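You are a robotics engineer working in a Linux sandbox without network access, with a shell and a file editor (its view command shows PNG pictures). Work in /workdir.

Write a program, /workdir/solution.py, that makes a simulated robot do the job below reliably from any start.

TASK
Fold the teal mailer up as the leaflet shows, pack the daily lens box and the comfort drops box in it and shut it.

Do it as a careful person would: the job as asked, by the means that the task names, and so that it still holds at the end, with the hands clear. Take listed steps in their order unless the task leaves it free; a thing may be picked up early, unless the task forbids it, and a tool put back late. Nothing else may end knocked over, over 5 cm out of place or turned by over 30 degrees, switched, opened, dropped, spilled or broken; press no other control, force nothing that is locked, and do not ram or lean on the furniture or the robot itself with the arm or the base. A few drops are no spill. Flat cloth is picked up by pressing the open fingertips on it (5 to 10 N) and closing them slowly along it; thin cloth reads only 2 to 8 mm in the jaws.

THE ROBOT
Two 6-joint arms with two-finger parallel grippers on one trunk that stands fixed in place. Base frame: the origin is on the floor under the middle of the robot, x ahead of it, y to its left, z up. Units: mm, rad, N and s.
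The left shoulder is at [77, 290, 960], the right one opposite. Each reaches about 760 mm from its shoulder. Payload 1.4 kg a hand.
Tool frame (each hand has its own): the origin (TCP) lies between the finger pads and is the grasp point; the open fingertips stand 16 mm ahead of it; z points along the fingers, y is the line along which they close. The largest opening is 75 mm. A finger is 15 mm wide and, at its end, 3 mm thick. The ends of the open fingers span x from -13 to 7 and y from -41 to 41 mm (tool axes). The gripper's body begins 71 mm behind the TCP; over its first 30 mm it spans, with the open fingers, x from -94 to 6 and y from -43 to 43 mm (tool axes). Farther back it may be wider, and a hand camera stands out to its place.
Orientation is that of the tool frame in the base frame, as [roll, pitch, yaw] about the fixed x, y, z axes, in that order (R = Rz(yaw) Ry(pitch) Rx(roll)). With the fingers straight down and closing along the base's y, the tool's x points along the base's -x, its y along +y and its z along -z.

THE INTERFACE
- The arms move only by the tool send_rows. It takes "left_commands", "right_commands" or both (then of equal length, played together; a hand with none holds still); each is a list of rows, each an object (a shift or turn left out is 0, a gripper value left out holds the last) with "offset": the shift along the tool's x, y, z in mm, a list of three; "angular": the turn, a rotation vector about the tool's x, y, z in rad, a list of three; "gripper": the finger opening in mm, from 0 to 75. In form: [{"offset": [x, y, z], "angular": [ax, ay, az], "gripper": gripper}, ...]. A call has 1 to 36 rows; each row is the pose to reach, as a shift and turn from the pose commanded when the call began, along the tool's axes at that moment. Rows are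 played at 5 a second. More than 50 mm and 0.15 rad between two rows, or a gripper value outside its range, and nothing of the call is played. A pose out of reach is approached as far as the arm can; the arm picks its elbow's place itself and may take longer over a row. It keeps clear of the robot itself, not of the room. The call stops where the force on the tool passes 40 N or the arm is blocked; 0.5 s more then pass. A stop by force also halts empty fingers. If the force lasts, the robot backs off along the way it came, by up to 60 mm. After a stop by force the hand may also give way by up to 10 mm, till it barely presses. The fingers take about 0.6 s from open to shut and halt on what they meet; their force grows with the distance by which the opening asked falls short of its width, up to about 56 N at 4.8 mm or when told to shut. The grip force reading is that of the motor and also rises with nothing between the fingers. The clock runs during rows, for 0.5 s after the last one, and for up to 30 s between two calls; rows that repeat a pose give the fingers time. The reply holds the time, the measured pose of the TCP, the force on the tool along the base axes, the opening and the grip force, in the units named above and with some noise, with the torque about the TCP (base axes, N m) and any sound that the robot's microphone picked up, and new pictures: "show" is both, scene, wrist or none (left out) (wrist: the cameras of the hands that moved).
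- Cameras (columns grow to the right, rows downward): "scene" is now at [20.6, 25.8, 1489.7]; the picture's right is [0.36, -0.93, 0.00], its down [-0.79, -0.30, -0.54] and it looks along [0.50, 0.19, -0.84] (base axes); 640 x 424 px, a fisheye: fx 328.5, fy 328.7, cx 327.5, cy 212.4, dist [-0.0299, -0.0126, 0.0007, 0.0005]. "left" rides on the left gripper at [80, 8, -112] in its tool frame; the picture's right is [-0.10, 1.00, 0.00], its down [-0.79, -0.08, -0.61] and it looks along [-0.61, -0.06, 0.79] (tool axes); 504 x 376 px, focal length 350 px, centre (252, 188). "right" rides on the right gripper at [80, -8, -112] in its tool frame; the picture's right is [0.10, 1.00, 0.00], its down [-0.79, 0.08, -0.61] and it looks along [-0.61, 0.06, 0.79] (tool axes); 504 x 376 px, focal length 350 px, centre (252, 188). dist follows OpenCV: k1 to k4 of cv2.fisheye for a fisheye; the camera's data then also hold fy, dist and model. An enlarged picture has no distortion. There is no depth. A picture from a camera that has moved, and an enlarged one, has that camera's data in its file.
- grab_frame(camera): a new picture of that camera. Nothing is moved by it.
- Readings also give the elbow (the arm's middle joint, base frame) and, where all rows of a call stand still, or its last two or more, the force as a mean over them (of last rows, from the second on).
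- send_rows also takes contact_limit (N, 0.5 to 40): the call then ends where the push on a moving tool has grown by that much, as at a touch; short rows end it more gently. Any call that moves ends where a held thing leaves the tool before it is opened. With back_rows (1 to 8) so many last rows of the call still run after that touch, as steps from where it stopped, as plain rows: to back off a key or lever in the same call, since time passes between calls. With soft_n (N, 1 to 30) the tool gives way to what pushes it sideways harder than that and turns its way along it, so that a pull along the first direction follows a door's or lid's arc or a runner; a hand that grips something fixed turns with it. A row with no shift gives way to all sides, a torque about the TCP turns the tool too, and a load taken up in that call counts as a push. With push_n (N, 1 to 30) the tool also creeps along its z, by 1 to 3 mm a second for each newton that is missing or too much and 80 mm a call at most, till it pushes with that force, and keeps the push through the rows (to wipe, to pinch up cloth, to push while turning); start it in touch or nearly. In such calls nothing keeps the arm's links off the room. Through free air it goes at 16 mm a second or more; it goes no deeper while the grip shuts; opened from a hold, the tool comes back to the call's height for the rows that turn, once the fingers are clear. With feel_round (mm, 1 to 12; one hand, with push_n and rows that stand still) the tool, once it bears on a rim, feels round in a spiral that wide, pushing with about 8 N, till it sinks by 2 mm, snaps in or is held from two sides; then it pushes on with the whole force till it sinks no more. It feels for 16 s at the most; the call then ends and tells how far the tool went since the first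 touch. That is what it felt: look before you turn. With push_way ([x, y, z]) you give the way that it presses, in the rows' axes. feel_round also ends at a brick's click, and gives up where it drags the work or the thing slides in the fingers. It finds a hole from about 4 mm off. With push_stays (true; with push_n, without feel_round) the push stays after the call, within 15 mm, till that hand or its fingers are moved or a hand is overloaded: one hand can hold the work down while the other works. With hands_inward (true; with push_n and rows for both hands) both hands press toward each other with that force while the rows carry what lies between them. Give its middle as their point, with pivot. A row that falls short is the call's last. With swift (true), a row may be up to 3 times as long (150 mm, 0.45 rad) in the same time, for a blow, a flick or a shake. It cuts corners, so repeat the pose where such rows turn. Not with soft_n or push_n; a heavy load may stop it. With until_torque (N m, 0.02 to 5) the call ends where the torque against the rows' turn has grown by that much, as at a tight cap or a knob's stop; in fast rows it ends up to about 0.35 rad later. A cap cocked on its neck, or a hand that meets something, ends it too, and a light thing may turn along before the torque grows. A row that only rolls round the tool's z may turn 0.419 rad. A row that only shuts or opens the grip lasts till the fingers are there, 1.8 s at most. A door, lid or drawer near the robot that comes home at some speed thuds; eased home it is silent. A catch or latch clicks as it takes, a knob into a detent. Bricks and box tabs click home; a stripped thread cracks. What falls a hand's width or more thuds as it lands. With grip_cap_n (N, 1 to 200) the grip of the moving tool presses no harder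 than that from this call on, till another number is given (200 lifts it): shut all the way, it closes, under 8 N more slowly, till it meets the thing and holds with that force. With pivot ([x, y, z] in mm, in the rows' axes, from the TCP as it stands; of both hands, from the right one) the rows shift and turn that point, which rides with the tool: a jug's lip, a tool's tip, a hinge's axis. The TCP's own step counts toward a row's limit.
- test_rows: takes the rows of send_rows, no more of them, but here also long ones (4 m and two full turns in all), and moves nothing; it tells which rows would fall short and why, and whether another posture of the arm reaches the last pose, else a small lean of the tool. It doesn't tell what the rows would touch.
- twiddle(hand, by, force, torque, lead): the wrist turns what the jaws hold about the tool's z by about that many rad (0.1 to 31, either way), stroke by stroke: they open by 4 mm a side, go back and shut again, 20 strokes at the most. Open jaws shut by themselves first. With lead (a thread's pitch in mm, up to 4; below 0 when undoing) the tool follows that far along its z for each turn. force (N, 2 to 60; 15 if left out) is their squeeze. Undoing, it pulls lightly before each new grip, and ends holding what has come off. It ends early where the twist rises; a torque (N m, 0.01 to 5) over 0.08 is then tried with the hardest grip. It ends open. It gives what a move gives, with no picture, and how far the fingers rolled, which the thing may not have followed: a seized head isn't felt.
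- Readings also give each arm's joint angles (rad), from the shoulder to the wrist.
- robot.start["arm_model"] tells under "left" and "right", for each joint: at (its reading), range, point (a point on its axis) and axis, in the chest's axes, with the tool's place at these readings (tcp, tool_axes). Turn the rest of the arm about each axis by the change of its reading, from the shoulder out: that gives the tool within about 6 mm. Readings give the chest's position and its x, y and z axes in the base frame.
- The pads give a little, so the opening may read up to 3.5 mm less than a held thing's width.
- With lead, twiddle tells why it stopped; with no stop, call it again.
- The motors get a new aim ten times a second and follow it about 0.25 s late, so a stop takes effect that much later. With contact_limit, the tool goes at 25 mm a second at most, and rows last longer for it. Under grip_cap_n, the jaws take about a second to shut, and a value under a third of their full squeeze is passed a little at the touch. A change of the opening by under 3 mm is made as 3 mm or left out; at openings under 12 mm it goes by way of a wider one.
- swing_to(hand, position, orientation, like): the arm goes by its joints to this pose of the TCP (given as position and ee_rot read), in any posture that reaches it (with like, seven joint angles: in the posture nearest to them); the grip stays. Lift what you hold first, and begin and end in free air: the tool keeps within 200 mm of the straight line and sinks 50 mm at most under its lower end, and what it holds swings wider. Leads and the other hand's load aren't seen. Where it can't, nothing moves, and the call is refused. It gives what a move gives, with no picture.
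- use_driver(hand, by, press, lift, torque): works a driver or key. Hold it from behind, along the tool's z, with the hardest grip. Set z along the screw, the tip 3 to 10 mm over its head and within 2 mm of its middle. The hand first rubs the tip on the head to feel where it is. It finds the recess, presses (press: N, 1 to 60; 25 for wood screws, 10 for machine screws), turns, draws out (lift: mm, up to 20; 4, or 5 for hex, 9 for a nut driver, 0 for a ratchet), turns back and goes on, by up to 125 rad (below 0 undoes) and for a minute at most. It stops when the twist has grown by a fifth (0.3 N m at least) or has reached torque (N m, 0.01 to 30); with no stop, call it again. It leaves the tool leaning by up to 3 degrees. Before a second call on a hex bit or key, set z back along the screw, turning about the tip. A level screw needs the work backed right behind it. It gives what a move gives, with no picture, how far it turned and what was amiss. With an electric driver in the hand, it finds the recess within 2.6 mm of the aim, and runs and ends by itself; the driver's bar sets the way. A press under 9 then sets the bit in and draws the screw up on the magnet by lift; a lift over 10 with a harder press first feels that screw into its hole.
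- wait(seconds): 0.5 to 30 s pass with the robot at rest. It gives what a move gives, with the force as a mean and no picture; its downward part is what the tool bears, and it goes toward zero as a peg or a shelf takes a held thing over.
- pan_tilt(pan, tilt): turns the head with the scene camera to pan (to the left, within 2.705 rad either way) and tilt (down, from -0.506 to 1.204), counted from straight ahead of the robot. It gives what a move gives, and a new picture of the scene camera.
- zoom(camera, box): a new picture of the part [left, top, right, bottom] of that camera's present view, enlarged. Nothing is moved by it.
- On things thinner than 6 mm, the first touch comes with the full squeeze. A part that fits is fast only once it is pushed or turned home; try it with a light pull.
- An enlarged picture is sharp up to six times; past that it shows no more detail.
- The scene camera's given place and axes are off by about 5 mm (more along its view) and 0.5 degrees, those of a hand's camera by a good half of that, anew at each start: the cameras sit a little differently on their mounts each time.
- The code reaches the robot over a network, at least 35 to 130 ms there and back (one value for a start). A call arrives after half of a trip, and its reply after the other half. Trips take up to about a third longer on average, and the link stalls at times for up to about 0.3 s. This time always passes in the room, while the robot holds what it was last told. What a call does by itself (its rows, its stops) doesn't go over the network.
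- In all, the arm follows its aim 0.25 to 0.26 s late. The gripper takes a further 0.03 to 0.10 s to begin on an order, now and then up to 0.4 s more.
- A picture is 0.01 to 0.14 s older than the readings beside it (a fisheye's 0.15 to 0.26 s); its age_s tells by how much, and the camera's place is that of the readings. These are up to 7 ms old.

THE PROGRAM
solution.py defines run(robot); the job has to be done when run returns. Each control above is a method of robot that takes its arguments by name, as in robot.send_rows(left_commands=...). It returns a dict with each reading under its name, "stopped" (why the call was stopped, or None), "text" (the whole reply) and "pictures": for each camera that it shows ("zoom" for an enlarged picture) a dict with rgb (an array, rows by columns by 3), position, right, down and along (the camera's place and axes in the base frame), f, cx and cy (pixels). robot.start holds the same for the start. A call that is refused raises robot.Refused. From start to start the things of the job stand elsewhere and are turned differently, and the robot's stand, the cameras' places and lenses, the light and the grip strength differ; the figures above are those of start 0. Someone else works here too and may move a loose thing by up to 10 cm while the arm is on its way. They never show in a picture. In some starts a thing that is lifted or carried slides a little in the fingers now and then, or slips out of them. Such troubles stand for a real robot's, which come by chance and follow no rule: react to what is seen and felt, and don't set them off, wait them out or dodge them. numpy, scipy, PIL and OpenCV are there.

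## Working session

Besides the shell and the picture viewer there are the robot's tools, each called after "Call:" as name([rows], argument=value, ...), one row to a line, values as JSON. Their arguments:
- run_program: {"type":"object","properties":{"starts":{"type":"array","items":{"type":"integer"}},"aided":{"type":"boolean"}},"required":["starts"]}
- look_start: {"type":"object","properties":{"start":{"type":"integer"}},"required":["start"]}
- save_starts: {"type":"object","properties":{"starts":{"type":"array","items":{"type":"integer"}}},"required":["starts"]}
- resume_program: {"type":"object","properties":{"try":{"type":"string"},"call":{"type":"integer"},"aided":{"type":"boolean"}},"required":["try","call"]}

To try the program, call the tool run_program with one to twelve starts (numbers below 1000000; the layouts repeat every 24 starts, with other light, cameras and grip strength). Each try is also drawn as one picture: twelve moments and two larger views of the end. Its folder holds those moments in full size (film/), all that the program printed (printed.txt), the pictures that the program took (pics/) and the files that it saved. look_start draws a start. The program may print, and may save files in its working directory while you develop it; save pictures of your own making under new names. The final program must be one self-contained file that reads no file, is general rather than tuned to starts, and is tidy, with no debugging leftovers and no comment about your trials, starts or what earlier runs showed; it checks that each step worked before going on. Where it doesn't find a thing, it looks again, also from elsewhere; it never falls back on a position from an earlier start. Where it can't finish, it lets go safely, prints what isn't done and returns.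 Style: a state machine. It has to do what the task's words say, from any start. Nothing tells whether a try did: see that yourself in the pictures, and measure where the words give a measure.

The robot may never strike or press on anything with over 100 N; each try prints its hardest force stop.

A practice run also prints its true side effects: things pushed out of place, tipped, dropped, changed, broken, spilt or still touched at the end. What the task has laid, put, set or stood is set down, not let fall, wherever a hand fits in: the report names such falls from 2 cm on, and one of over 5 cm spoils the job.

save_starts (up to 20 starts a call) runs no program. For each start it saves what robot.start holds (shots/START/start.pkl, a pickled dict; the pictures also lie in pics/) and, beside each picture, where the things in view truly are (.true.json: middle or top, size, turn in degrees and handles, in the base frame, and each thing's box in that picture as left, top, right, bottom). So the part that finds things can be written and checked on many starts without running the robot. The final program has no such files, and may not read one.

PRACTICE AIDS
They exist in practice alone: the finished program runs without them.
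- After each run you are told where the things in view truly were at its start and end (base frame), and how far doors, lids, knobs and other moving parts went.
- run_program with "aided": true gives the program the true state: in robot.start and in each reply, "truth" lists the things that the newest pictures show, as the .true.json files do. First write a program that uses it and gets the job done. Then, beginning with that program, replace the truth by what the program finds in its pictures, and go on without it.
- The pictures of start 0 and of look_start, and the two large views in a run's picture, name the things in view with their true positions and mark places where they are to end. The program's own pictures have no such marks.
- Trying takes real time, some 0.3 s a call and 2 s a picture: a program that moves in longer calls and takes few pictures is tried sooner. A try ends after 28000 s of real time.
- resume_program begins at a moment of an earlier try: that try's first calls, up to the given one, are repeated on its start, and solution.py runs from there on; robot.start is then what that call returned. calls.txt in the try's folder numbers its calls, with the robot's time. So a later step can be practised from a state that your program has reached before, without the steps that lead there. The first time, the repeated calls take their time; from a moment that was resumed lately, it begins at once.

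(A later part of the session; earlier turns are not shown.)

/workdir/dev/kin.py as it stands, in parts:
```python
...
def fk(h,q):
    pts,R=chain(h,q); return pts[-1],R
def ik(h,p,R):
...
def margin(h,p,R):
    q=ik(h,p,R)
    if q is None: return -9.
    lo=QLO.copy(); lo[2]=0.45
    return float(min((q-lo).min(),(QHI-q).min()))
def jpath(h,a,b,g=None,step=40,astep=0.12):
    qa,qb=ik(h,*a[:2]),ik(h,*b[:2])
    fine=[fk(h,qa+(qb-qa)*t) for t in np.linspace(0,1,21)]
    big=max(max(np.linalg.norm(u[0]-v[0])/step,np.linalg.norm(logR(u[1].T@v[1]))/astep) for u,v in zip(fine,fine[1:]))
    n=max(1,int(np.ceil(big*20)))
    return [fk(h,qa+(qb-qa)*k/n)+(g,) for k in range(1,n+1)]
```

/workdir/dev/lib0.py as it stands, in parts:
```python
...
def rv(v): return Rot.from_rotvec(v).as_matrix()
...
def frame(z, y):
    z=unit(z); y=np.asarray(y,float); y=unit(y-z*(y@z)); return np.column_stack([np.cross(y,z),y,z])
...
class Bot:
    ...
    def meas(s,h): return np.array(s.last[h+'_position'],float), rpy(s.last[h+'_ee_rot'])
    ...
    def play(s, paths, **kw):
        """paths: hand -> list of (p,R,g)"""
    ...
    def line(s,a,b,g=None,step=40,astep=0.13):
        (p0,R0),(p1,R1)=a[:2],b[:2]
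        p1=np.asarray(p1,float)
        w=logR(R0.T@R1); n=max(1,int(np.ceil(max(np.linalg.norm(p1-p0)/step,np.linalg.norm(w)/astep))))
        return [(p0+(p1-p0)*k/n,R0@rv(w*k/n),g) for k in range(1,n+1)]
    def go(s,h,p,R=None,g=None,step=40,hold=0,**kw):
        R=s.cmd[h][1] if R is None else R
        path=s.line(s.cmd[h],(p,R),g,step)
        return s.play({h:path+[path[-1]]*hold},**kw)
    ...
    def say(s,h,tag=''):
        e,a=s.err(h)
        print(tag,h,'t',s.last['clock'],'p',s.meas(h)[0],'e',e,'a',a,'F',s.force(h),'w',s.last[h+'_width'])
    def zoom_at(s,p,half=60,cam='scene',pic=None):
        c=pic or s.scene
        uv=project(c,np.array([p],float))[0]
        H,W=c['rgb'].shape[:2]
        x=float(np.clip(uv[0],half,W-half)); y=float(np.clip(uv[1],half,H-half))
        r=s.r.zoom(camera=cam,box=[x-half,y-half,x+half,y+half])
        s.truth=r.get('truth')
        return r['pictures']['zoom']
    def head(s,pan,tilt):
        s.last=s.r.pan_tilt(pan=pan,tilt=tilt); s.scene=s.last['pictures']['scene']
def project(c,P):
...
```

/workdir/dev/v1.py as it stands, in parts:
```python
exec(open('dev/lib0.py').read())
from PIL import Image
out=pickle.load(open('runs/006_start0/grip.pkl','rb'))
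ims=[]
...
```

View /workdir/pics/g.png

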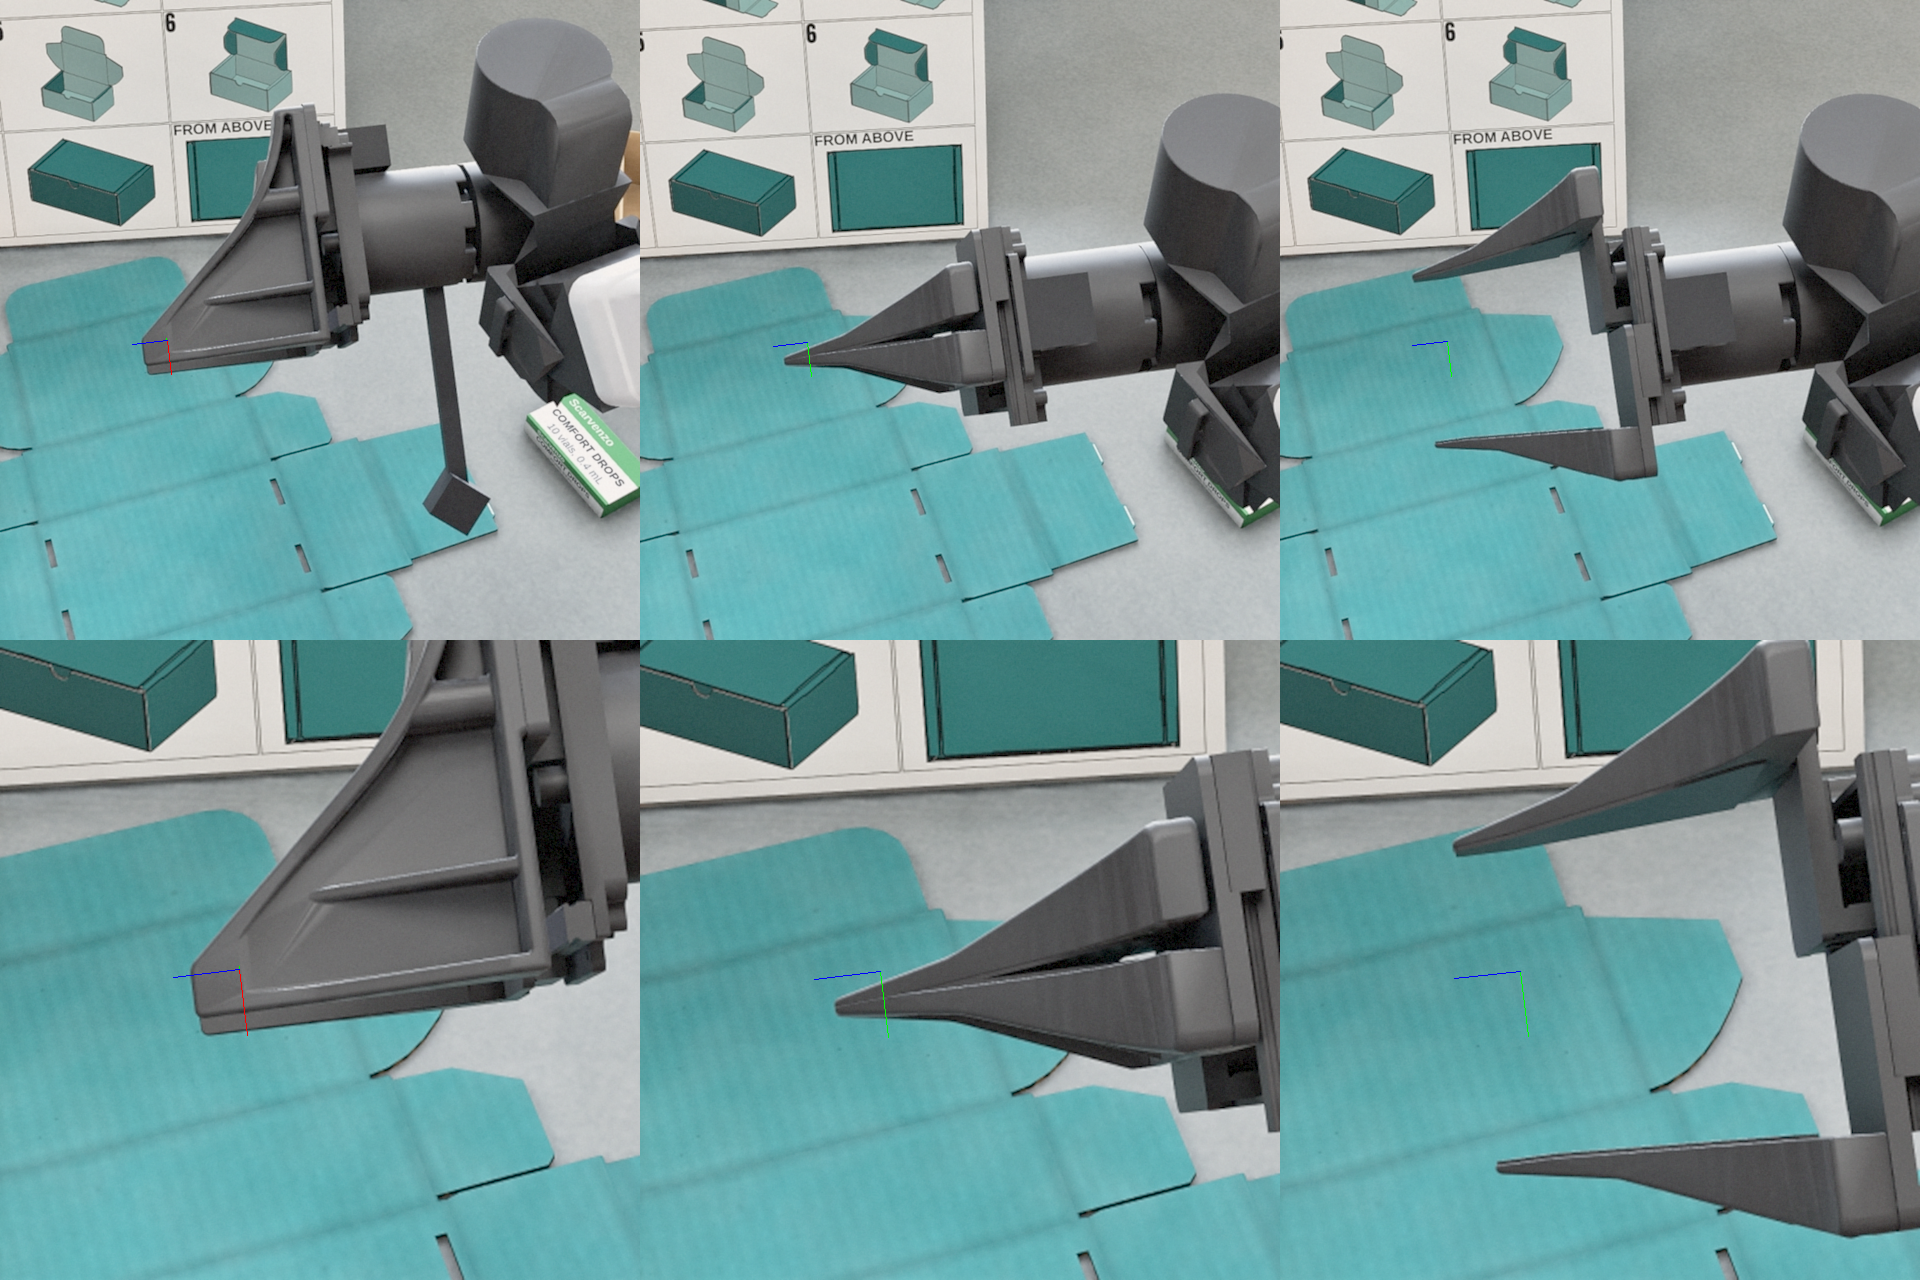

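```bash
cd /workdir; cat > dev/v2.py <<'EOF'
exec(open('dev/lib0.py').read())
from PIL import Image
import json
def load(f):
    c=json.load(open(f+'.json')); c={k:(np.array(v) if isinstance(v,list) else v) for k,v in c.items()}; c['rgb']=np.array(Image.open(f+'.png').convert('RGB')); return c
def rect(c,o,ex,ey,xr,yr,s,grid=10):
    X,Y=np.meshgrid(np.arange(xr[0],xr[1],1/s),np.arange(yr[0],yr[1],1/s))
    uv=project(c,o+X[...,None]*ex+Y[...,None]*ey).astype(np.float32)
    im=cv2.remap(c['rgb'],uv[...,0],uv[...,1],cv2.INTER_CUBIC)
    if grid:
        ov=im.copy()
        for x in range(int(np.ceil(xr[0]/grid))*grid,xr[1],grid):
            cv2.line(ov,(int((x-xr[0])*s),0),(int((x-xr[0])*s),im.shape[0]),(255,255,0) if x%50==0 else (255,255,255),1)
        for y in range(int(np.ceil(yr[0]/grid))*grid,yr[1],grid):
            cv2.line(ov,(0,int((y-yr[0])*s)),(im.shape[1],int((y-yr[0])*s)),(255,255,0) if y%50==0 else (255,255,255),1)
        im=cv2.addWeighted(im,0.7,ov,0.3,0)
        for x in range(int(np.ceil(xr[0]/50))*50,xr[1],50): cv2.putText(im,str(x),(int((x-xr[0])*s),12),0,0.45,(255,0,0),1)
        for y in range(int(np.ceil(yr[0]/50))*50,yr[1],50): cv2.putText(im,str(y),(0,int((y-yr[0])*s)),0,0.45,(255,0,0),1)
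    return im
if __name__=='__main__':
    out=pickle.load(open('runs/006_start0/grip.pkl','rb'))
    name,p,R,g,z1,z2,w=out[1]
    a=rect(z1,p,R[:,2],R[:,0],(-220,30),(-120,110),4)
    name,p,R,g,z1,z2,w=out[3]
    b=rect(z1,p,R[:,2],R[:,1],(-220,30),(-115,115),4)
    im=np.hstack([a,b]); Image.fromarray((255*(im/255.)**0.6).astype(np.uint8)).save('pics/g.png')
EOF
python3 dev/v2.py
```

```text
(no output)
```

View /workdir/pics/g.png

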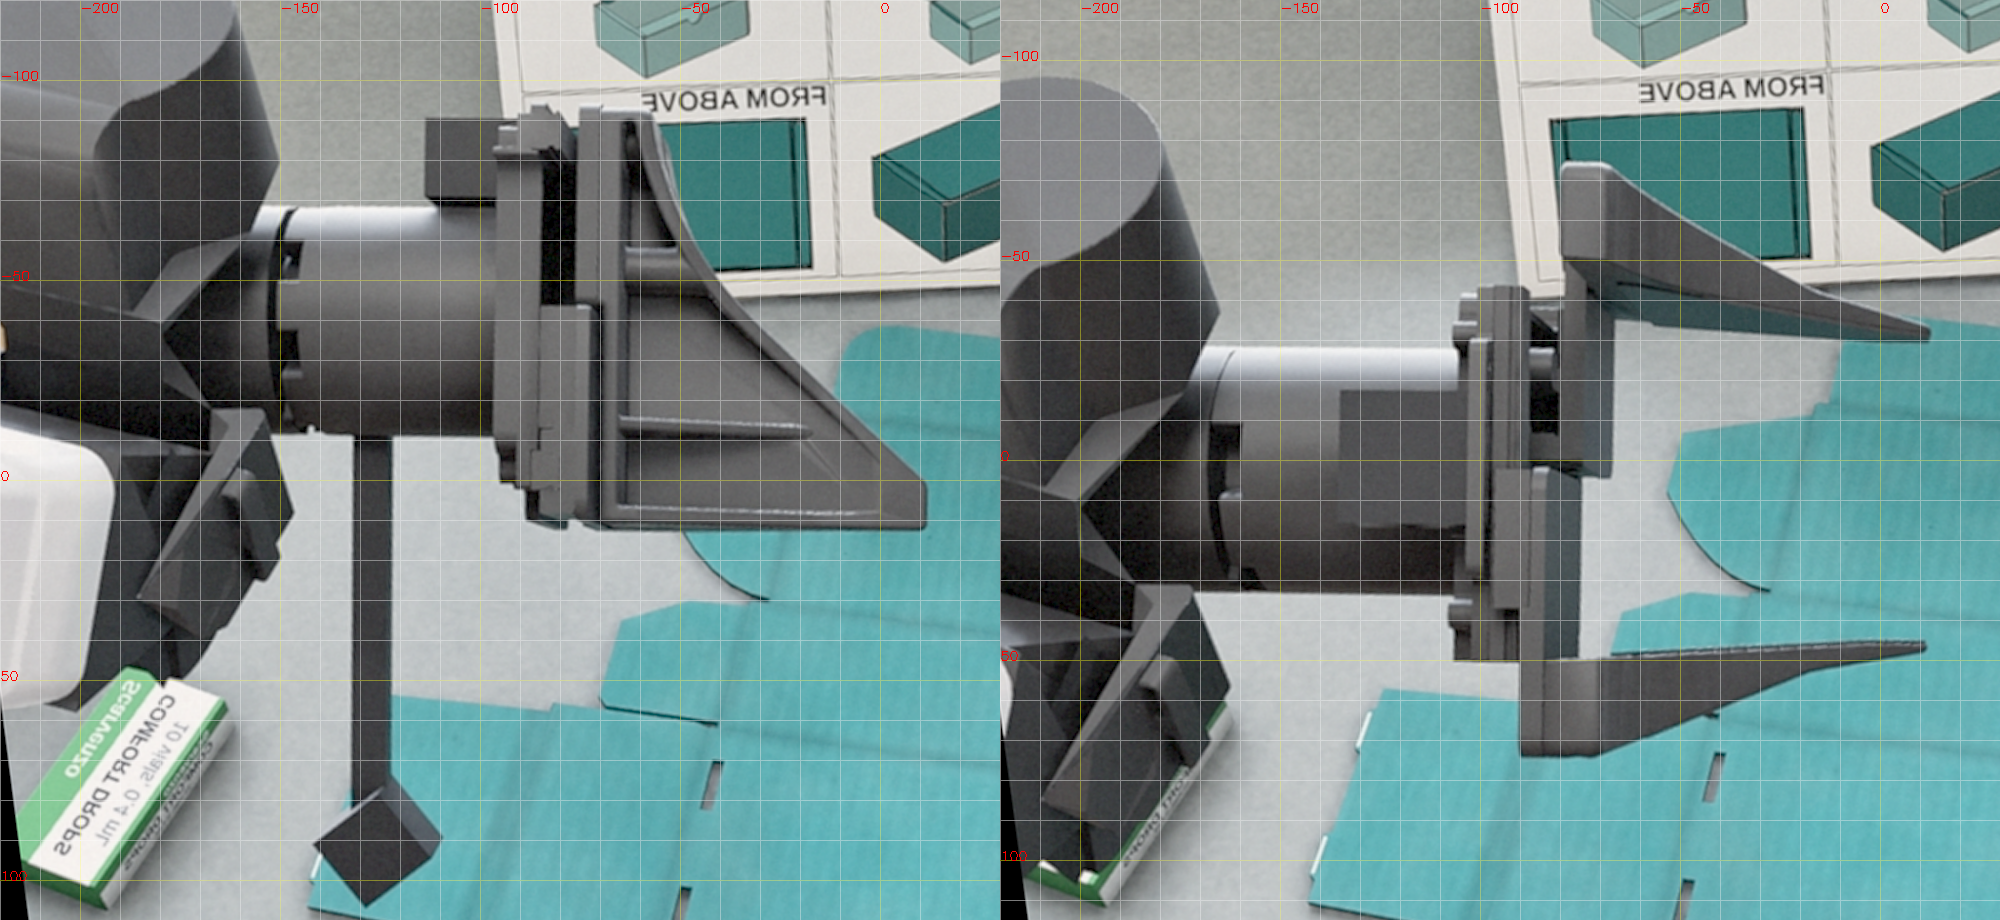

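```bash
cd /workdir; cat > dev/v3.py <<'EOF'
exec(open('dev/v2.py').read().split("if __name__")[0])
a=np.radians(4.0); U=np.array([np.cos(a),np.sin(a),0]); V=np.array([-np.sin(a),np.cos(a),0]); o=np.array([461,-58,743.])
c=load('runs/004_start0/pics/010_zoom')
im=rect(c,o,-V,-U,(-240,240),(-290,135),3.6)
Image.fromarray(im).save('pics/g.png')
EOF
python3 dev/v3.py
```

```text
(no output)
```

View /workdir/pics/g.png

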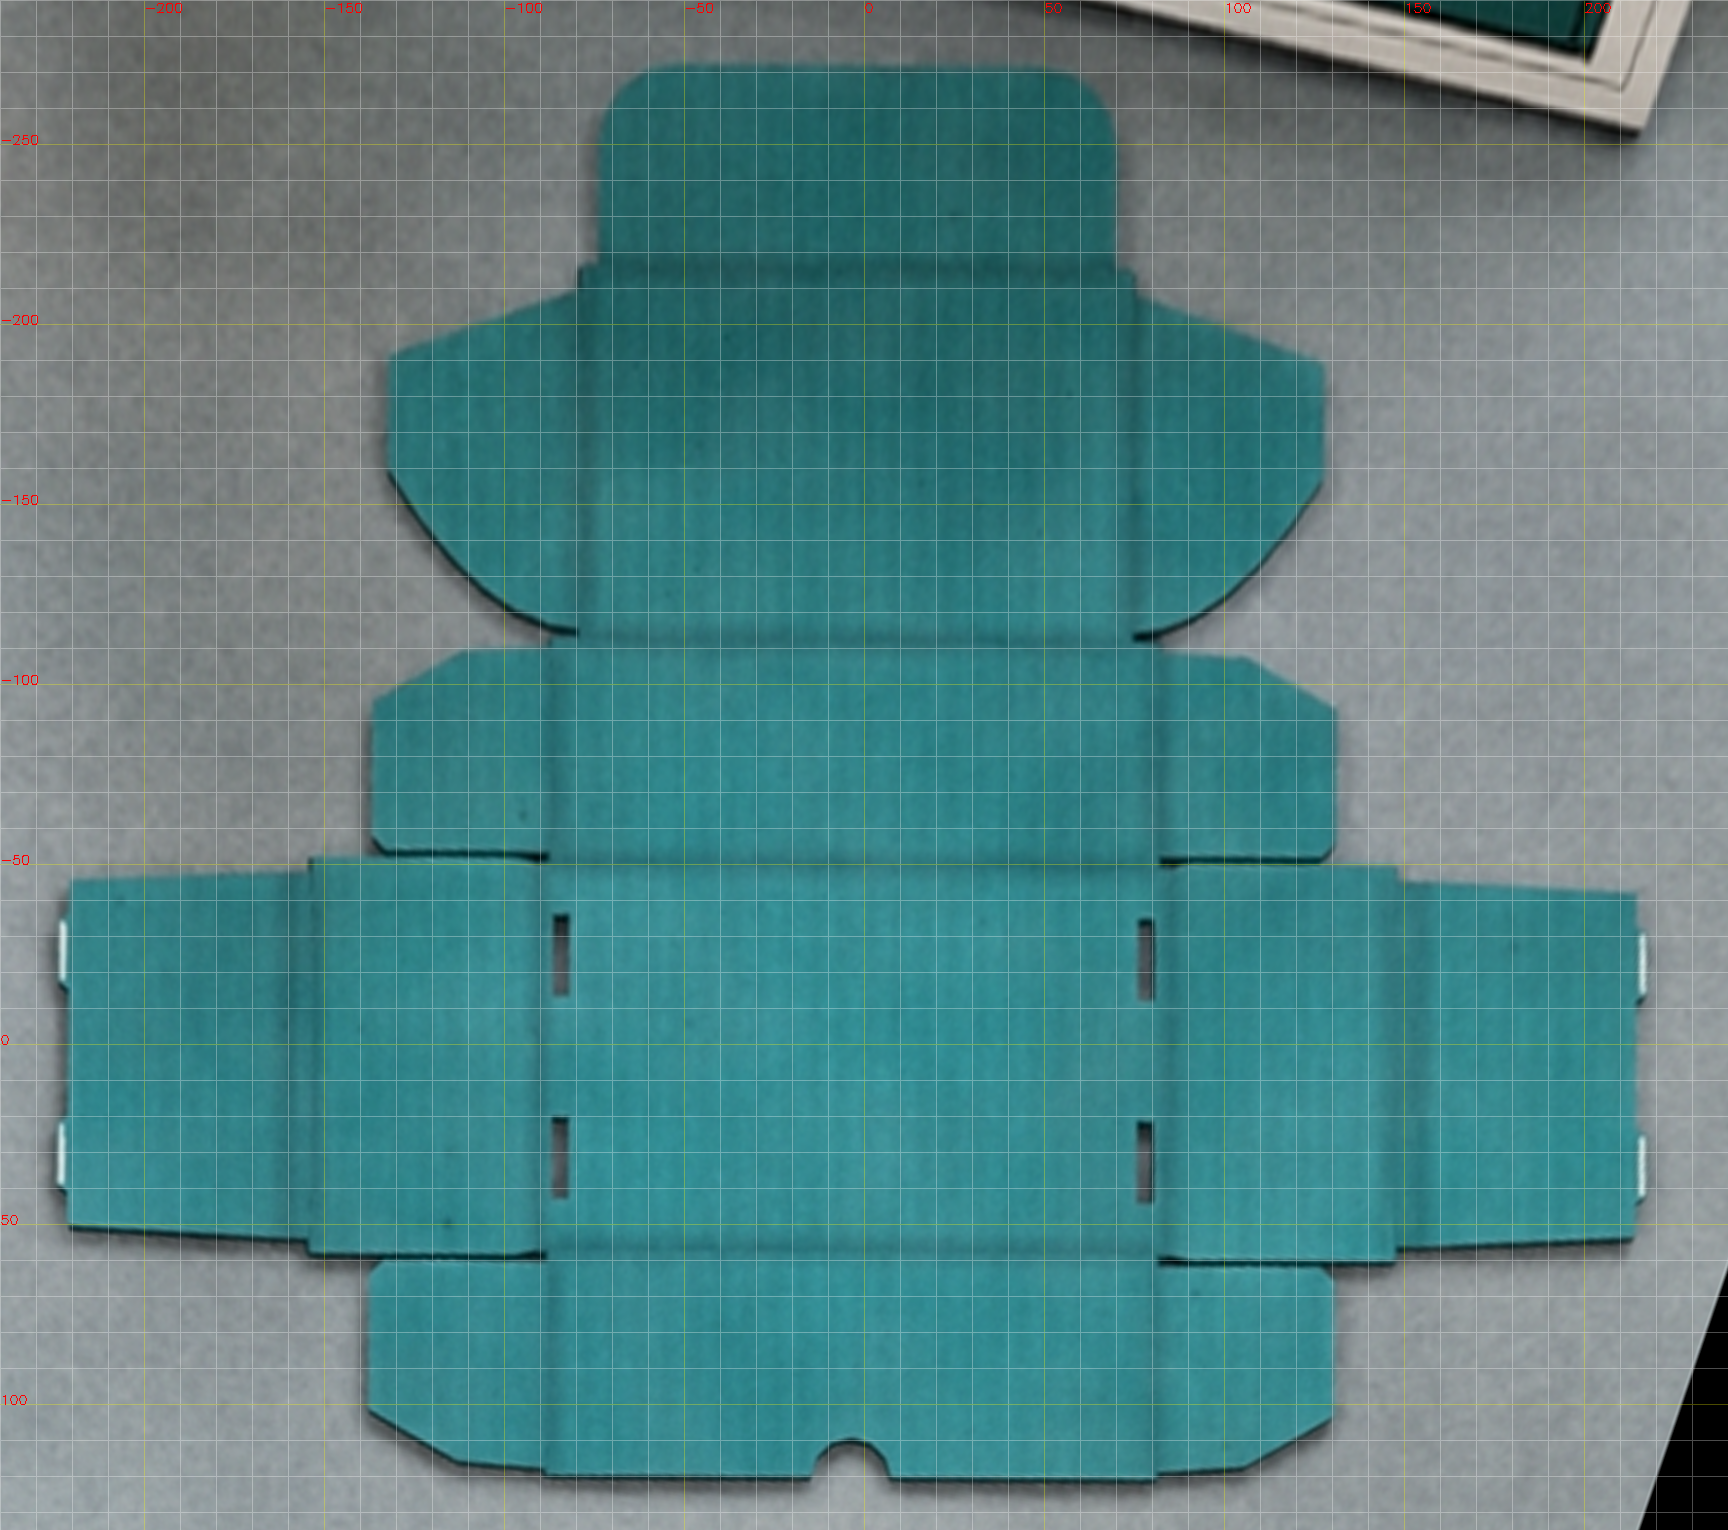

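```bash
cd /workdir; cat > dev/exp_common.py <<'EOF'
SHORT={'left front ear':'LFe','right front ear':'RFe','left back ear':'LBe','right back ear':'RBe','left inner wall':'Li','right inner wall':'Ri','left wall top':'Lt','right wall top':'Rt','left outer wall':'Lo','right outer wall':'Ro','front wall':'F','back wall':'B','lid':'lid','left lid wing':'Lw','right lid wing':'Rw'}
def tr(truth):
    if isinstance(truth,dict): truth=truth.get('things',truth)
    s=[]
    for t in truth or []:
        n=t['name']
        if n=='teal mailer': s.insert(0,'M%s y%s t%s'%(t['centre'],t['yaw'],t['tilt']))
        elif 'now' in t and abs(t['now'])>0.5: s.append('%s=%.0f'%(SHORT.get(n[12:],n[12:]),t['now']))
    return ' '.join(s)
def mailer_frame(truth):
    t=[t for t in truth if t['name']=='teal mailer'][0]
    a=np.radians(t['yaw']+90); return np.array([t['centre'][0],t['centre'][1],740.]), rv([0,0,a])
def snap(b,tag,p=None,half=70):
    z=b.zoom_at(p if p is not None else b.focus,half)
    print('   ',tag,tr(b.truth)); b.shots.append((tag,z['rgb']))
def wsnap(b,tag,h):
    r=b.r.grab_frame(camera=h); b.truth=r.get('truth')
    print('   ',tag,tr(b.truth)); b.shots.append((tag,r['pictures'][h]['rgb']))
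def sheet(b,cols=4,size=480):
    from PIL import Image
    n=len(b.shots); rows=(n+cols-1)//cols
    im=np.zeros((rows*size,cols*size,3),np.uint8)
    for i,(tag,s) in enumerate(b.shots):
        k=size/max(s.shape[:2]); s=cv2.resize(s,None,fx=k,fy=k,interpolation=cv2.INTER_AREA)[:size,:size]
        s=(255*(s/255.)**0.75).astype(np.uint8)
        cv2.putText(s,str(tag),(5,20),0,0.6,(255,255,0),2)
        im[i//cols*size:i//cols*size+s.shape[0],i%cols*size:i%cols*size+s.shape[1]]=s
    Image.fromarray(im).save('sheet.png')
def jgo(b,h,p,R,g=None,hold=0):
    assert margin(h,p,R)>0,(h,p,ik(h,p,R))
    path=jpath(h,b.cmd[h],(np.array(p,float),R),g); return b.play({h:path+[path[-1]]*hold})
EOF
cat > dev/e2.py <<'EOF'
def run(robot):
    b=Bot(robot); b.shots=[]
    try: work(b)
    finally: sheet(b)
def work(b):
    o,M=mailer_frame(b.r.start['truth']); W=lambda u,v,z: o+M@np.array([u,v,z]); U,V=M[:,0],M[:,1]
    b.head(-0.1,1.1); b.focus=W(-60,0,10)
    Rl=frame(-V*0.5-UP,U); tipl=np.array([1.5,0,16])
    Rl=frame(-V*0.5-UP,-U) if margin('left',W(0,40,20),Rl)<margin('left',W(0,40,20),frame(-V*0.5-UP,-U)) else Rl
    print(ik('left',W(0,40,20),Rl))
    jgo(b,'left',W(-20,40,40)-Rl@tipl,Rl,0,hold=2); b.say('left','above')
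    b.go('left',W(-20,40,-20)-Rl@tipl,step=4,contact_limit=4); b.say('left','touch')
    print(b.last['text'])
    for i in range(6):
        b.go('left',b.cmd['left'][0]-UP*2,hold=2); b.say('left','press'); print('  tip',M.T@(b.meas('left')[0]+b.meas('left')[1]@tipl-o))
    t=np.radians(30); z=U*np.sin(t)-UP*np.cos(t)
    R=max([frame(z,s*U) for s in (1,-1)],key=lambda R:margin('right',W(-130,-40,20),R)); s=np.sign(R[:,1]@U)
    tip=np.array([1.5,-s*20,16]); print(s,ik('right',W(-130,-40,20),R))
    jgo(b,'right',W(-135,-45,30)-R@tip,R,40,hold=2); b.say('right','above')
    b.go('right',W(-135,-45,-20)-R@tip,step=4,contact_limit=3); b.say('right','touch')
    T=lambda: print('  tip',M.T@(b.meas('right')[0]+b.meas('right')[1]@tip-o))
    T(); snap(b,'touch'); wsnap(b,'touch','right')
    for i in range(7):
        b.go('right',b.cmd['right'][0]+U*5-UP*(2 if i==0 else 0),step=3,hold=1); b.say('right','slide'); T()
    snap(b,'pushed'); wsnap(b,'pushed','right')
    for i in range(4):
        b.go('right',b.cmd['right'][0]+U*1+UP*5,step=3,hold=1); b.say('right','lift'); T()
        wsnap(b,'lift%d'%i,'right')
EOF
cat dev/lib0.py dev/kin.py dev/exp_common.py dev/e2.py > solution.py
```

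```text
(no output)
```

Call:
run_program(starts=[0], aided=true)

```text
start 0: the program ran to its end; ended at 36 s after 30 calls; force stops 1, the hardest at 42 N; side effects: order mailer is still touched; picture: runs/007_start0/film.png
truly, at the start (base frame, mm): teal mailer middle [461.0, -58.0, 741.0], turned -86.0 degrees; daily lens box middle [450.0, 282.0, 750.0], turned 140.0 degrees; teal mailer inside top [465.0, -57.0, 743.0], turned -86.0 degrees; comfort drops box middle [468.0, -362.0, 749.0], turned -164.0 degrees; teal mailer left front ear middle [370.0, 45.0, 741.0], turned to -0.0 degrees (shut 90.0, open 0.0); teal mailer left inner wall middle [448.0, 131.0, 741.0], turned to 0.0 degrees (shut 90.0, open 0.0); teal mailer left wall top middle [450.0, 97.0, 741.0], turned to 0.0 degrees (shut 90.0, open 0.0); teal mailer left outer wall middle [453.0, 62.0, 741.0], turned to -0.0 degrees (shut 90.0, open 0.0); teal mailer front wall middle [376.0, -63.0, 741.0], turned to 0.0 degrees (shut 90.0, open 0.0); teal mailer left back ear middle [537.0, 56.0, 741.0], turned to 0.0 degrees (shut 90.0, open 0.0); mailing box middle [617.0, -518.0, 770.0], turned 155.0 degrees; teal mailer back wall middle [546.0, -52.0, 741.0], turned to -0.0 degrees (shut 90.0, open 0.0); teal mailer right front ear middle [384.0, -172.0, 741.0], turned to -0.0 degrees (shut 90.0, open 0.0); teal mailer left lid wing middle [623.0, 53.0, 741.0], turned to 0.0 degrees (shut 90.0, open 0.0); teal mailer right inner wall middle [473.0, -246.0, 741.0], turned to 0.0 degrees (shut 90.0, open 0.0); teal mailer right outer wall middle [469.0, -177.0, 741.0], turned to -0.0 degrees (shut 90.0, open 0.0)
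truly, at the end (base frame, mm): teal mailer middle [461.0, -58.0, 741.0], turned -86.0 degrees; daily lens box middle [450.0, 282.0, 750.0], turned 140.0 degrees; teal mailer inside top [465.0, -58.0, 743.0], turned -86.0 degrees; teal mailer front wall middle [376.0, -64.0, 741.0], turned to 0.0 degrees (shut 90.0, open 0.0); teal mailer left outer wall middle [453.0, 62.0, 741.0], turned to 0.0 degrees (shut 90.0, open 0.0); teal mailer right front ear middle [384.0, -172.0, 741.0], turned to -0.0 degrees (shut 90.0, open 0.0); teal mailer left front ear middle [370.0, 45.0, 742.0], turned to 0.0 degrees (shut 90.0, open 0.0); teal mailer left wall top middle [451.0, 97.0, 741.0], turned to 0.0 degrees (shut 90.0, open 0.0); teal mailer back wall middle [546.0, -52.0, 741.0], turned to -0.0 degrees (shut 90.0, open 0.0); teal mailer left back ear middle [538.0, 56.0, 741.0], turned to 0.0 degrees (shut 90.0, open 0.0); teal mailer right outer wall middle [469.0, -178.0, 741.0], turned to -0.0 degrees (shut 90.0, open 0.0); teal mailer left inner wall middle [448.0, 131.0, 741.0], turned to 0.0 degrees (shut 90.0, open 0.0); teal mailer right wall top middle [471.0, -212.0, 741.0], turned to 0.0 degrees (shut 90.0, open 0.0); teal mailer right inner wall middle [473.0, -247.0, 741.0], turned to 0.0 degrees (shut 90.0, open 0.0); teal mailer right back ear middle [552.0, -161.0, 741.0], turned to 0.0 degrees (shut 90.0, open 0.0); teal mailer lid middle [630.0, -47.0, 741.0], turned to 0.0 degrees (shut 90.0, open 0.0)
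truly, parts that move: teal mailer left front ear turns from 90 (shut) to 0 (open) degrees: -0 at the start, -0 to -0 on the way, 0 at the end; teal mailer left inner wall turns from 90 (shut) to 0 (open) degrees: 0 at the start, 0 to 0 on the way, 0 at the end; teal mailer left wall top turns from 90 (shut) to 0 (open) degrees: 0 at the start, 0 to 0 on the way, 0 at the end; teal mailer left outer wall turns from 90 (shut) to 0 (open) degrees: -0 at the start, -0 to -0 on the way, 0 at the end; teal mailer front wall turns from 90 (shut) to 0 (open) degrees: 0 at the start, 0 to 0 on the way, 0 at the end; teal mailer left back ear turns from 90 (shut) to 0 (open) degrees: 0 at the start, 0 to 0 on the way, 0 at the end; teal mailer back wall turns from 90 (shut) to 0 (open) degrees: -0 at the start, -0 to -0 on the way, -0 at the end; teal mailer right front ear turns from 90 (shut) to 0 (open) degrees: -0 at the start, -0 to -0 on the way, -0 at the end
1  6.  19.1] w 0.0
  tip [-21.1  42.2   3.2]
-1.0 [ 0.9  0.5  2.4 -0.1  1.9 -0.8]
above right t 19.4 p [ 336.7 -108.3  794.8] e [-2.   1.9  0.9] a [ 0.1  0.8 -0.2] F [0.3 0.2 0.5] w 39.9
STOP stopped in row 9 (right hand): the force on the tool changed by as much as was asked; the commanded pose now lies on the row's line, as far along as the tool got
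touch right t 21.8 p [ 335.9 -110.5  767.6] e [0. 0. 0.] a [0. 0. 0.] F [-3.  2.  3.] w 39.9
  tip [-137.9  -45.2    3.8]
    touch M[461.0, -58.0, 741.0] y-86.0 t0
    touch M[461.0, -58.0, 741.0] y-86.0 t0
slide right t 23.2 p [ 336.8 -111.4  766.7] e [-4.1 -1.2  1.1] a [-0.1  0.9 -0.2] F [-10.4   1.8  15.5] w 40.2
  tip [-137.5  -46.1    3.1]
slide right t 24.4 p [ 337.3 -111.5  766. ] e [-8.6 -1.7  0.4] a [-0.7  1.9 -0.3] F [-15.5   2.5  24.3] w 40.2
  tip [-137.4  -46.4    2.5]
slide right t 25.6 p [ 338.4 -112.2  765.2] e [-12.5  -2.7  -0.4] a [-0.7  3.  -0.5] F [-19.8   3.   32.8] w 40.2
  tip [-136.8  -47.2    1.9]
slide right t 26.8 p [ 339.  -112.5  764.6] e [-16.9  -3.4  -1. ] a [-0.9  4.1 -0.6] F [-21.5   4.2  33.2] w 40.2
  tip [-136.7  -47.5    1.6]
STOP stopped in row 2 (right hand): the force on the tool passed its limit at 42 N (the readings are from after the stop); the commanded pose is now the measured one
slide right t 27.8 p [ 337.9 -110.8  765.9] e [0. 0. 0.] a [0. 0. 0.] F [-5.2  1.7 12.3] w 39.9
  tip [-137.8  -45.7    2.9]
slide right t 29.0 p [ 338.5 -111.5  765.4] e [-4.4 -1.  -0.5] a [ 0.1  0.6 -0.2] F [-9.9  1.8 16.9] w 40.2
  tip [-137.5  -46.4    2.5]
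slide right t 30.2 p [ 339.3 -111.8  765.1] e [-8.6 -1.7 -0.8] a [-0.1  1.7 -0.4] F [-12.    2.9  20.3] w 40.2
  tip [-137.1  -46.7    2.5]
    pushed M[461.0, -58.0, 741.0] y-86.0 t0
    pushed M[461.0, -58.0, 741.0] y-86.0 t0
lift right t 31.6 p [ 339.6 -111.1  765.9] e [-9.3 -1.1 -5. ] a [ 0.3  2.1 -0.5] F [-7.4  4.4  7.5] w 40.2
  tip [-136.9  -45.9    3.3]
    lift0 M[461.0, -58.0, 741.0] y-86.0 t0
lift right t 32.9 p [ 347.8 -111.3  772.6] e [-2.1 -1.3 -3.3] a [ 0.2  0.3 -0.5] F [ 0.   0.8 -3. ] w 39.9
  tip [-128.1  -46.8    9.7]
    lift1 M[461.0, -58.0, 741.0] y-86.0 t0
lift right t 34.3 p [ 349.9 -110.9  776.2] e [-1.  -1.  -4.7] a [ 0.4  0.  -0.5] F [ 0.  -0.1 -2.4] w 39.9
  tip [-125.8  -46.4   13.2]
    lift2 M[461.0, -58.0, 741.0] y-86.0 t0
lift right t 35.6 p [ 351.9 -110.6  781.6] e [ 0.  -0.8 -4.3] a [ 0.4  0.  -0.5] F [-0.5 -0.3 -3.4] w 39.9
  tip [-123.8  -46.3   18.6]
    lift3 M[461.0, -58.0, 741.0] y-86.0 t0
```

```bash
cd /workdir; head -40 runs/007_start0/printed.txt | cut -c1-220
```

```text
[ 0.6  1.   1.3  0.6  1.2 -0.8]
above left t 5.2 p [437.7 -10.8 795.9] e [-0.2  2.9  0.9] a [0.8 0.4 0.8] F [-3.6  3.   1.3] w 0.0
STOP stopped in row 12 (left hand): the force on the tool changed by as much as was asked; the commanded pose now lies on the row's line, as far along as the tool got
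touch left t 8.2 p [438.  -11.2 761. ] e [0. 0. 0.] a [0. 0. 0.] F [ 2.6 -1.8  4.5] w 0.0
clock: 8.2
left_position: [438.0, -11.2, 761.0]
left_ee_rot: [-3.136, 0.452, 1.656]
left_contact_force: [2.6, -1.8, 4.5]
left_moment: [0.09, -0.02, 0.05]
left_width: 0.0
left_grasp_force: 43.4
left_joint angles: [0.637, 0.895, 0.0, 1.433, 0.506, 1.234, -0.796]
left_elbow: [242.2, 165.8, 1125.1]
right_position: [302.1, -554.8, 954.0]
right_ee_rot: [-3.129, 0.0, 3.133]
right_contact_force: [-0.4, -0.4, 0.2]
right_moment: [0.01, 0.0, 0.01]
right_width: 75.0
right_grasp_force: 0.0
right_joint angles: [-0.724, 0.426, 0.0, 1.408, 1.299, 1.581, -0.716]
right_elbow: [156.9, -386.0, 1200.1]
left joints allow a turn about the tool's z of: [1.222, -2.967]
chest position: [-0.1, -0.1, 960.0]
chest axes: [[1.0, 0.0, 0.0001], [0.0, 1.0, 0.0], [-0.0001, 0.0, 1.0]]
head pan, tilt: [-0.099, 1.1]
stopped in row 12 (left hand): the force on the tool changed by as much as was asked; the commanded pose now lies on the row's line, as far along as the tool got
press left t 9.4 p [437.7 -11.4 760.5] e [-0.3 -0.2  1.5] a [0. 0. 0.] F [-2.   1.3  5.9] w 0.0
  tip [-20.   42.5   5.5]
press left t 10.6 p [437.5 -11.4 760.2] e [-0.5 -0.2  3.2] a [-0.   0.1  0. ] F [-1.3  1.   7.4] w 0.0
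  tip [-20.2  42.5   5.2]
press left t 11.8 p [437.2 -11.7 759.6] e [-0.8 -0.5  4.6] a [-0.   0.1  0. ] F [-1.   1.4  9.9] w 0.0
  tip [-20.5  42.2   4.6]
press left t 13.0 p [437.  -11.8 759.2] e [-1.  -0.6  6.2] a [-0.   0.1  0. ] F [-0.9  2.1 13.2] w 0.0
  tip [-20.7  42.1   4.2]
press left t 14.2 p [436.8 -11.7 758.6] e [-1.2 -0.5  7.6] a [-0.   0.3 -0. ] F [-5.   4.8 16.9] w 0.0
  tip [-21.   42.2   3.6]
press left t 15.4 p [436.8 -11.7 758.2] e [-1.2 -0.5  9.2] a [-0.   0.5 -0. ] F [-6.1  6.  19.1] w 0.0
  tip [-21.1  42.2   3.2]
-1.0 [ 0.9  0.5  2.4 -0.1  1.9 -0.8]
above right t 19.4 p [ 336.7 -108.3  794.8] e [-2.   1.9  0.9] a [ 0.1  0.8 -0.2] F [0.3 0.2 0.5] w 39.9
```

View /workdir/runs/007_start0/sheet.png

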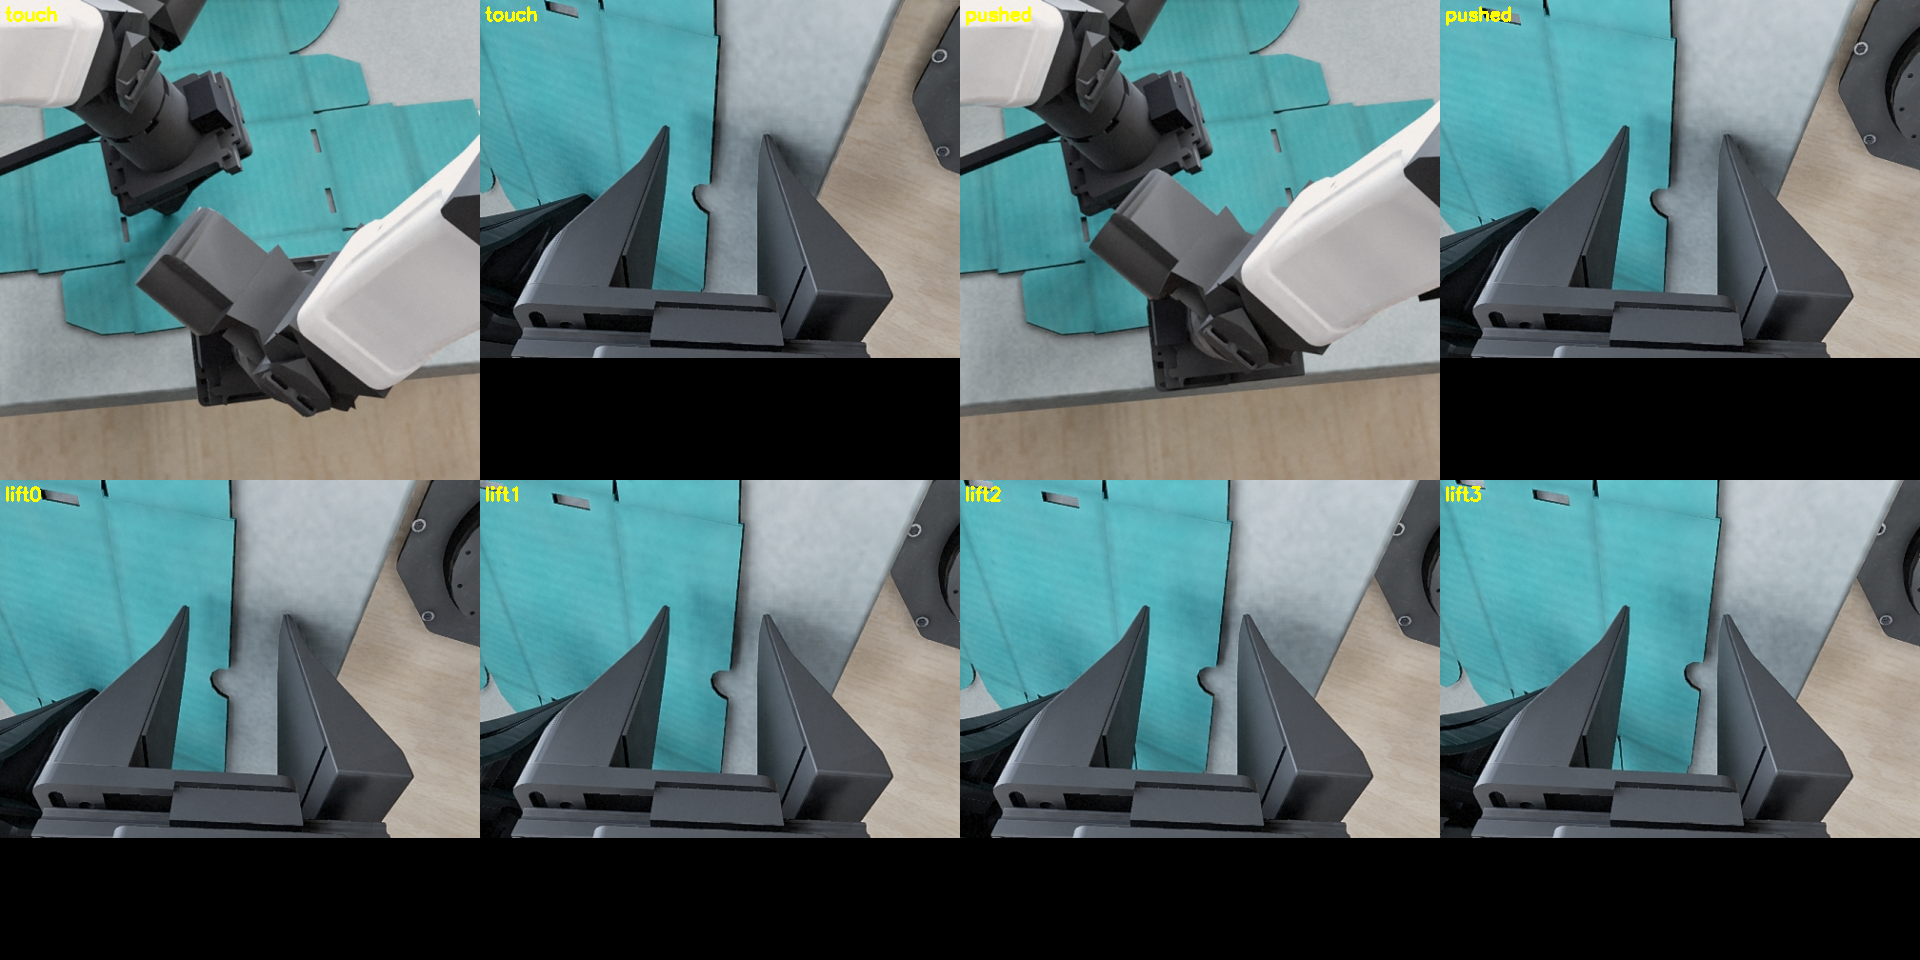

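```bash
cd /workdir; cat >> dev/kin.py <<'EOF'
def jac(h,q,tip):
    """3x6 linear Jacobian (mm/rad) of a point given in tool axes, and the 3x6 angular one"""
    p,R=fk(h,q); x=p+R@tip; J=np.zeros((3,6)); A=np.zeros((3,6))
    for i in range(6):
        d=np.zeros(6); d[i]=1e-5; p1,R1=fk(h,q+d); J[:,i]=(p1+R1@tip-x)/1e-5; S=(R1@R.T)/1e-5; A[:,i]=S[2,1],S[0,2],S[1,0]
    return J,A
EOF
cat > dev/t2.py <<'EOF'
exec(open('dev/lib0.py').read()); exec(open('dev/kin.py').read())
np.set_printoptions(precision=3)
M=rv([0,0,np.radians(4)]);U=M[:,0];V=M[:,1]
t=np.radians(30); z=U*np.sin(t)-UP*np.cos(t); R=frame(z,-U); tip=np.array([1.5,20,16])
for p,e,a,F in [([336.8,-111.4,766.7],[-4.1,-1.2,1.1],[-0.1,0.9,-0.2],[-10.4,1.8,15.5]),([337.3,-111.5,766.],[-8.6,-1.7,0.4],[-0.7,1.9,-0.3],[-15.5,2.5,24.3]),([338.4,-112.2,765.2],[-12.5,-2.7,-0.4],[-0.7,3.,-0.5],[-19.8,3.,32.8]),([339.,-112.5,764.6],[-16.9,-3.4,-1.],[-0.9,4.1,-0.6],[-21.5,4.2,33.2])]:
    p=np.array(p); qc=ik('right',p-e,R); qm=ik('right',p,rv(np.radians(a))@R); J,A=jac('right',qm,tip)
    tau=J.T@F/1000; print(qm-qc,tau,tau/(qm-qc))
EOF
python3 dev/t2.py
```

```text
[ 0.003 -0.012  0.001  0.026 -0.008  0.011] [ 2.42  -3.41  -0.301  0.601 -0.13   0.114] [ 835.513  288.92  -206.793   23.471   16.867   10.784]
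[ 0.01  -0.012 -0.004  0.055 -0.01   0.022] [ 3.553 -5.393 -0.534  1.008 -0.105  0.159] [353.466 440.394 121.098  18.271  10.152   7.299]
[ 0.011 -0.016 -0.004  0.075 -0.022  0.031] [ 4.476 -7.356 -0.834  1.394 -0.059  0.195] [421.342 448.042 187.585  18.53    2.682   6.293]
[ 0.014 -0.02  -0.006  0.099 -0.031  0.04 ] [ 5.105 -7.405 -0.717  1.59  -0.442  0.311] [368.51  371.699 120.919  16.11   14.14    7.775]
```

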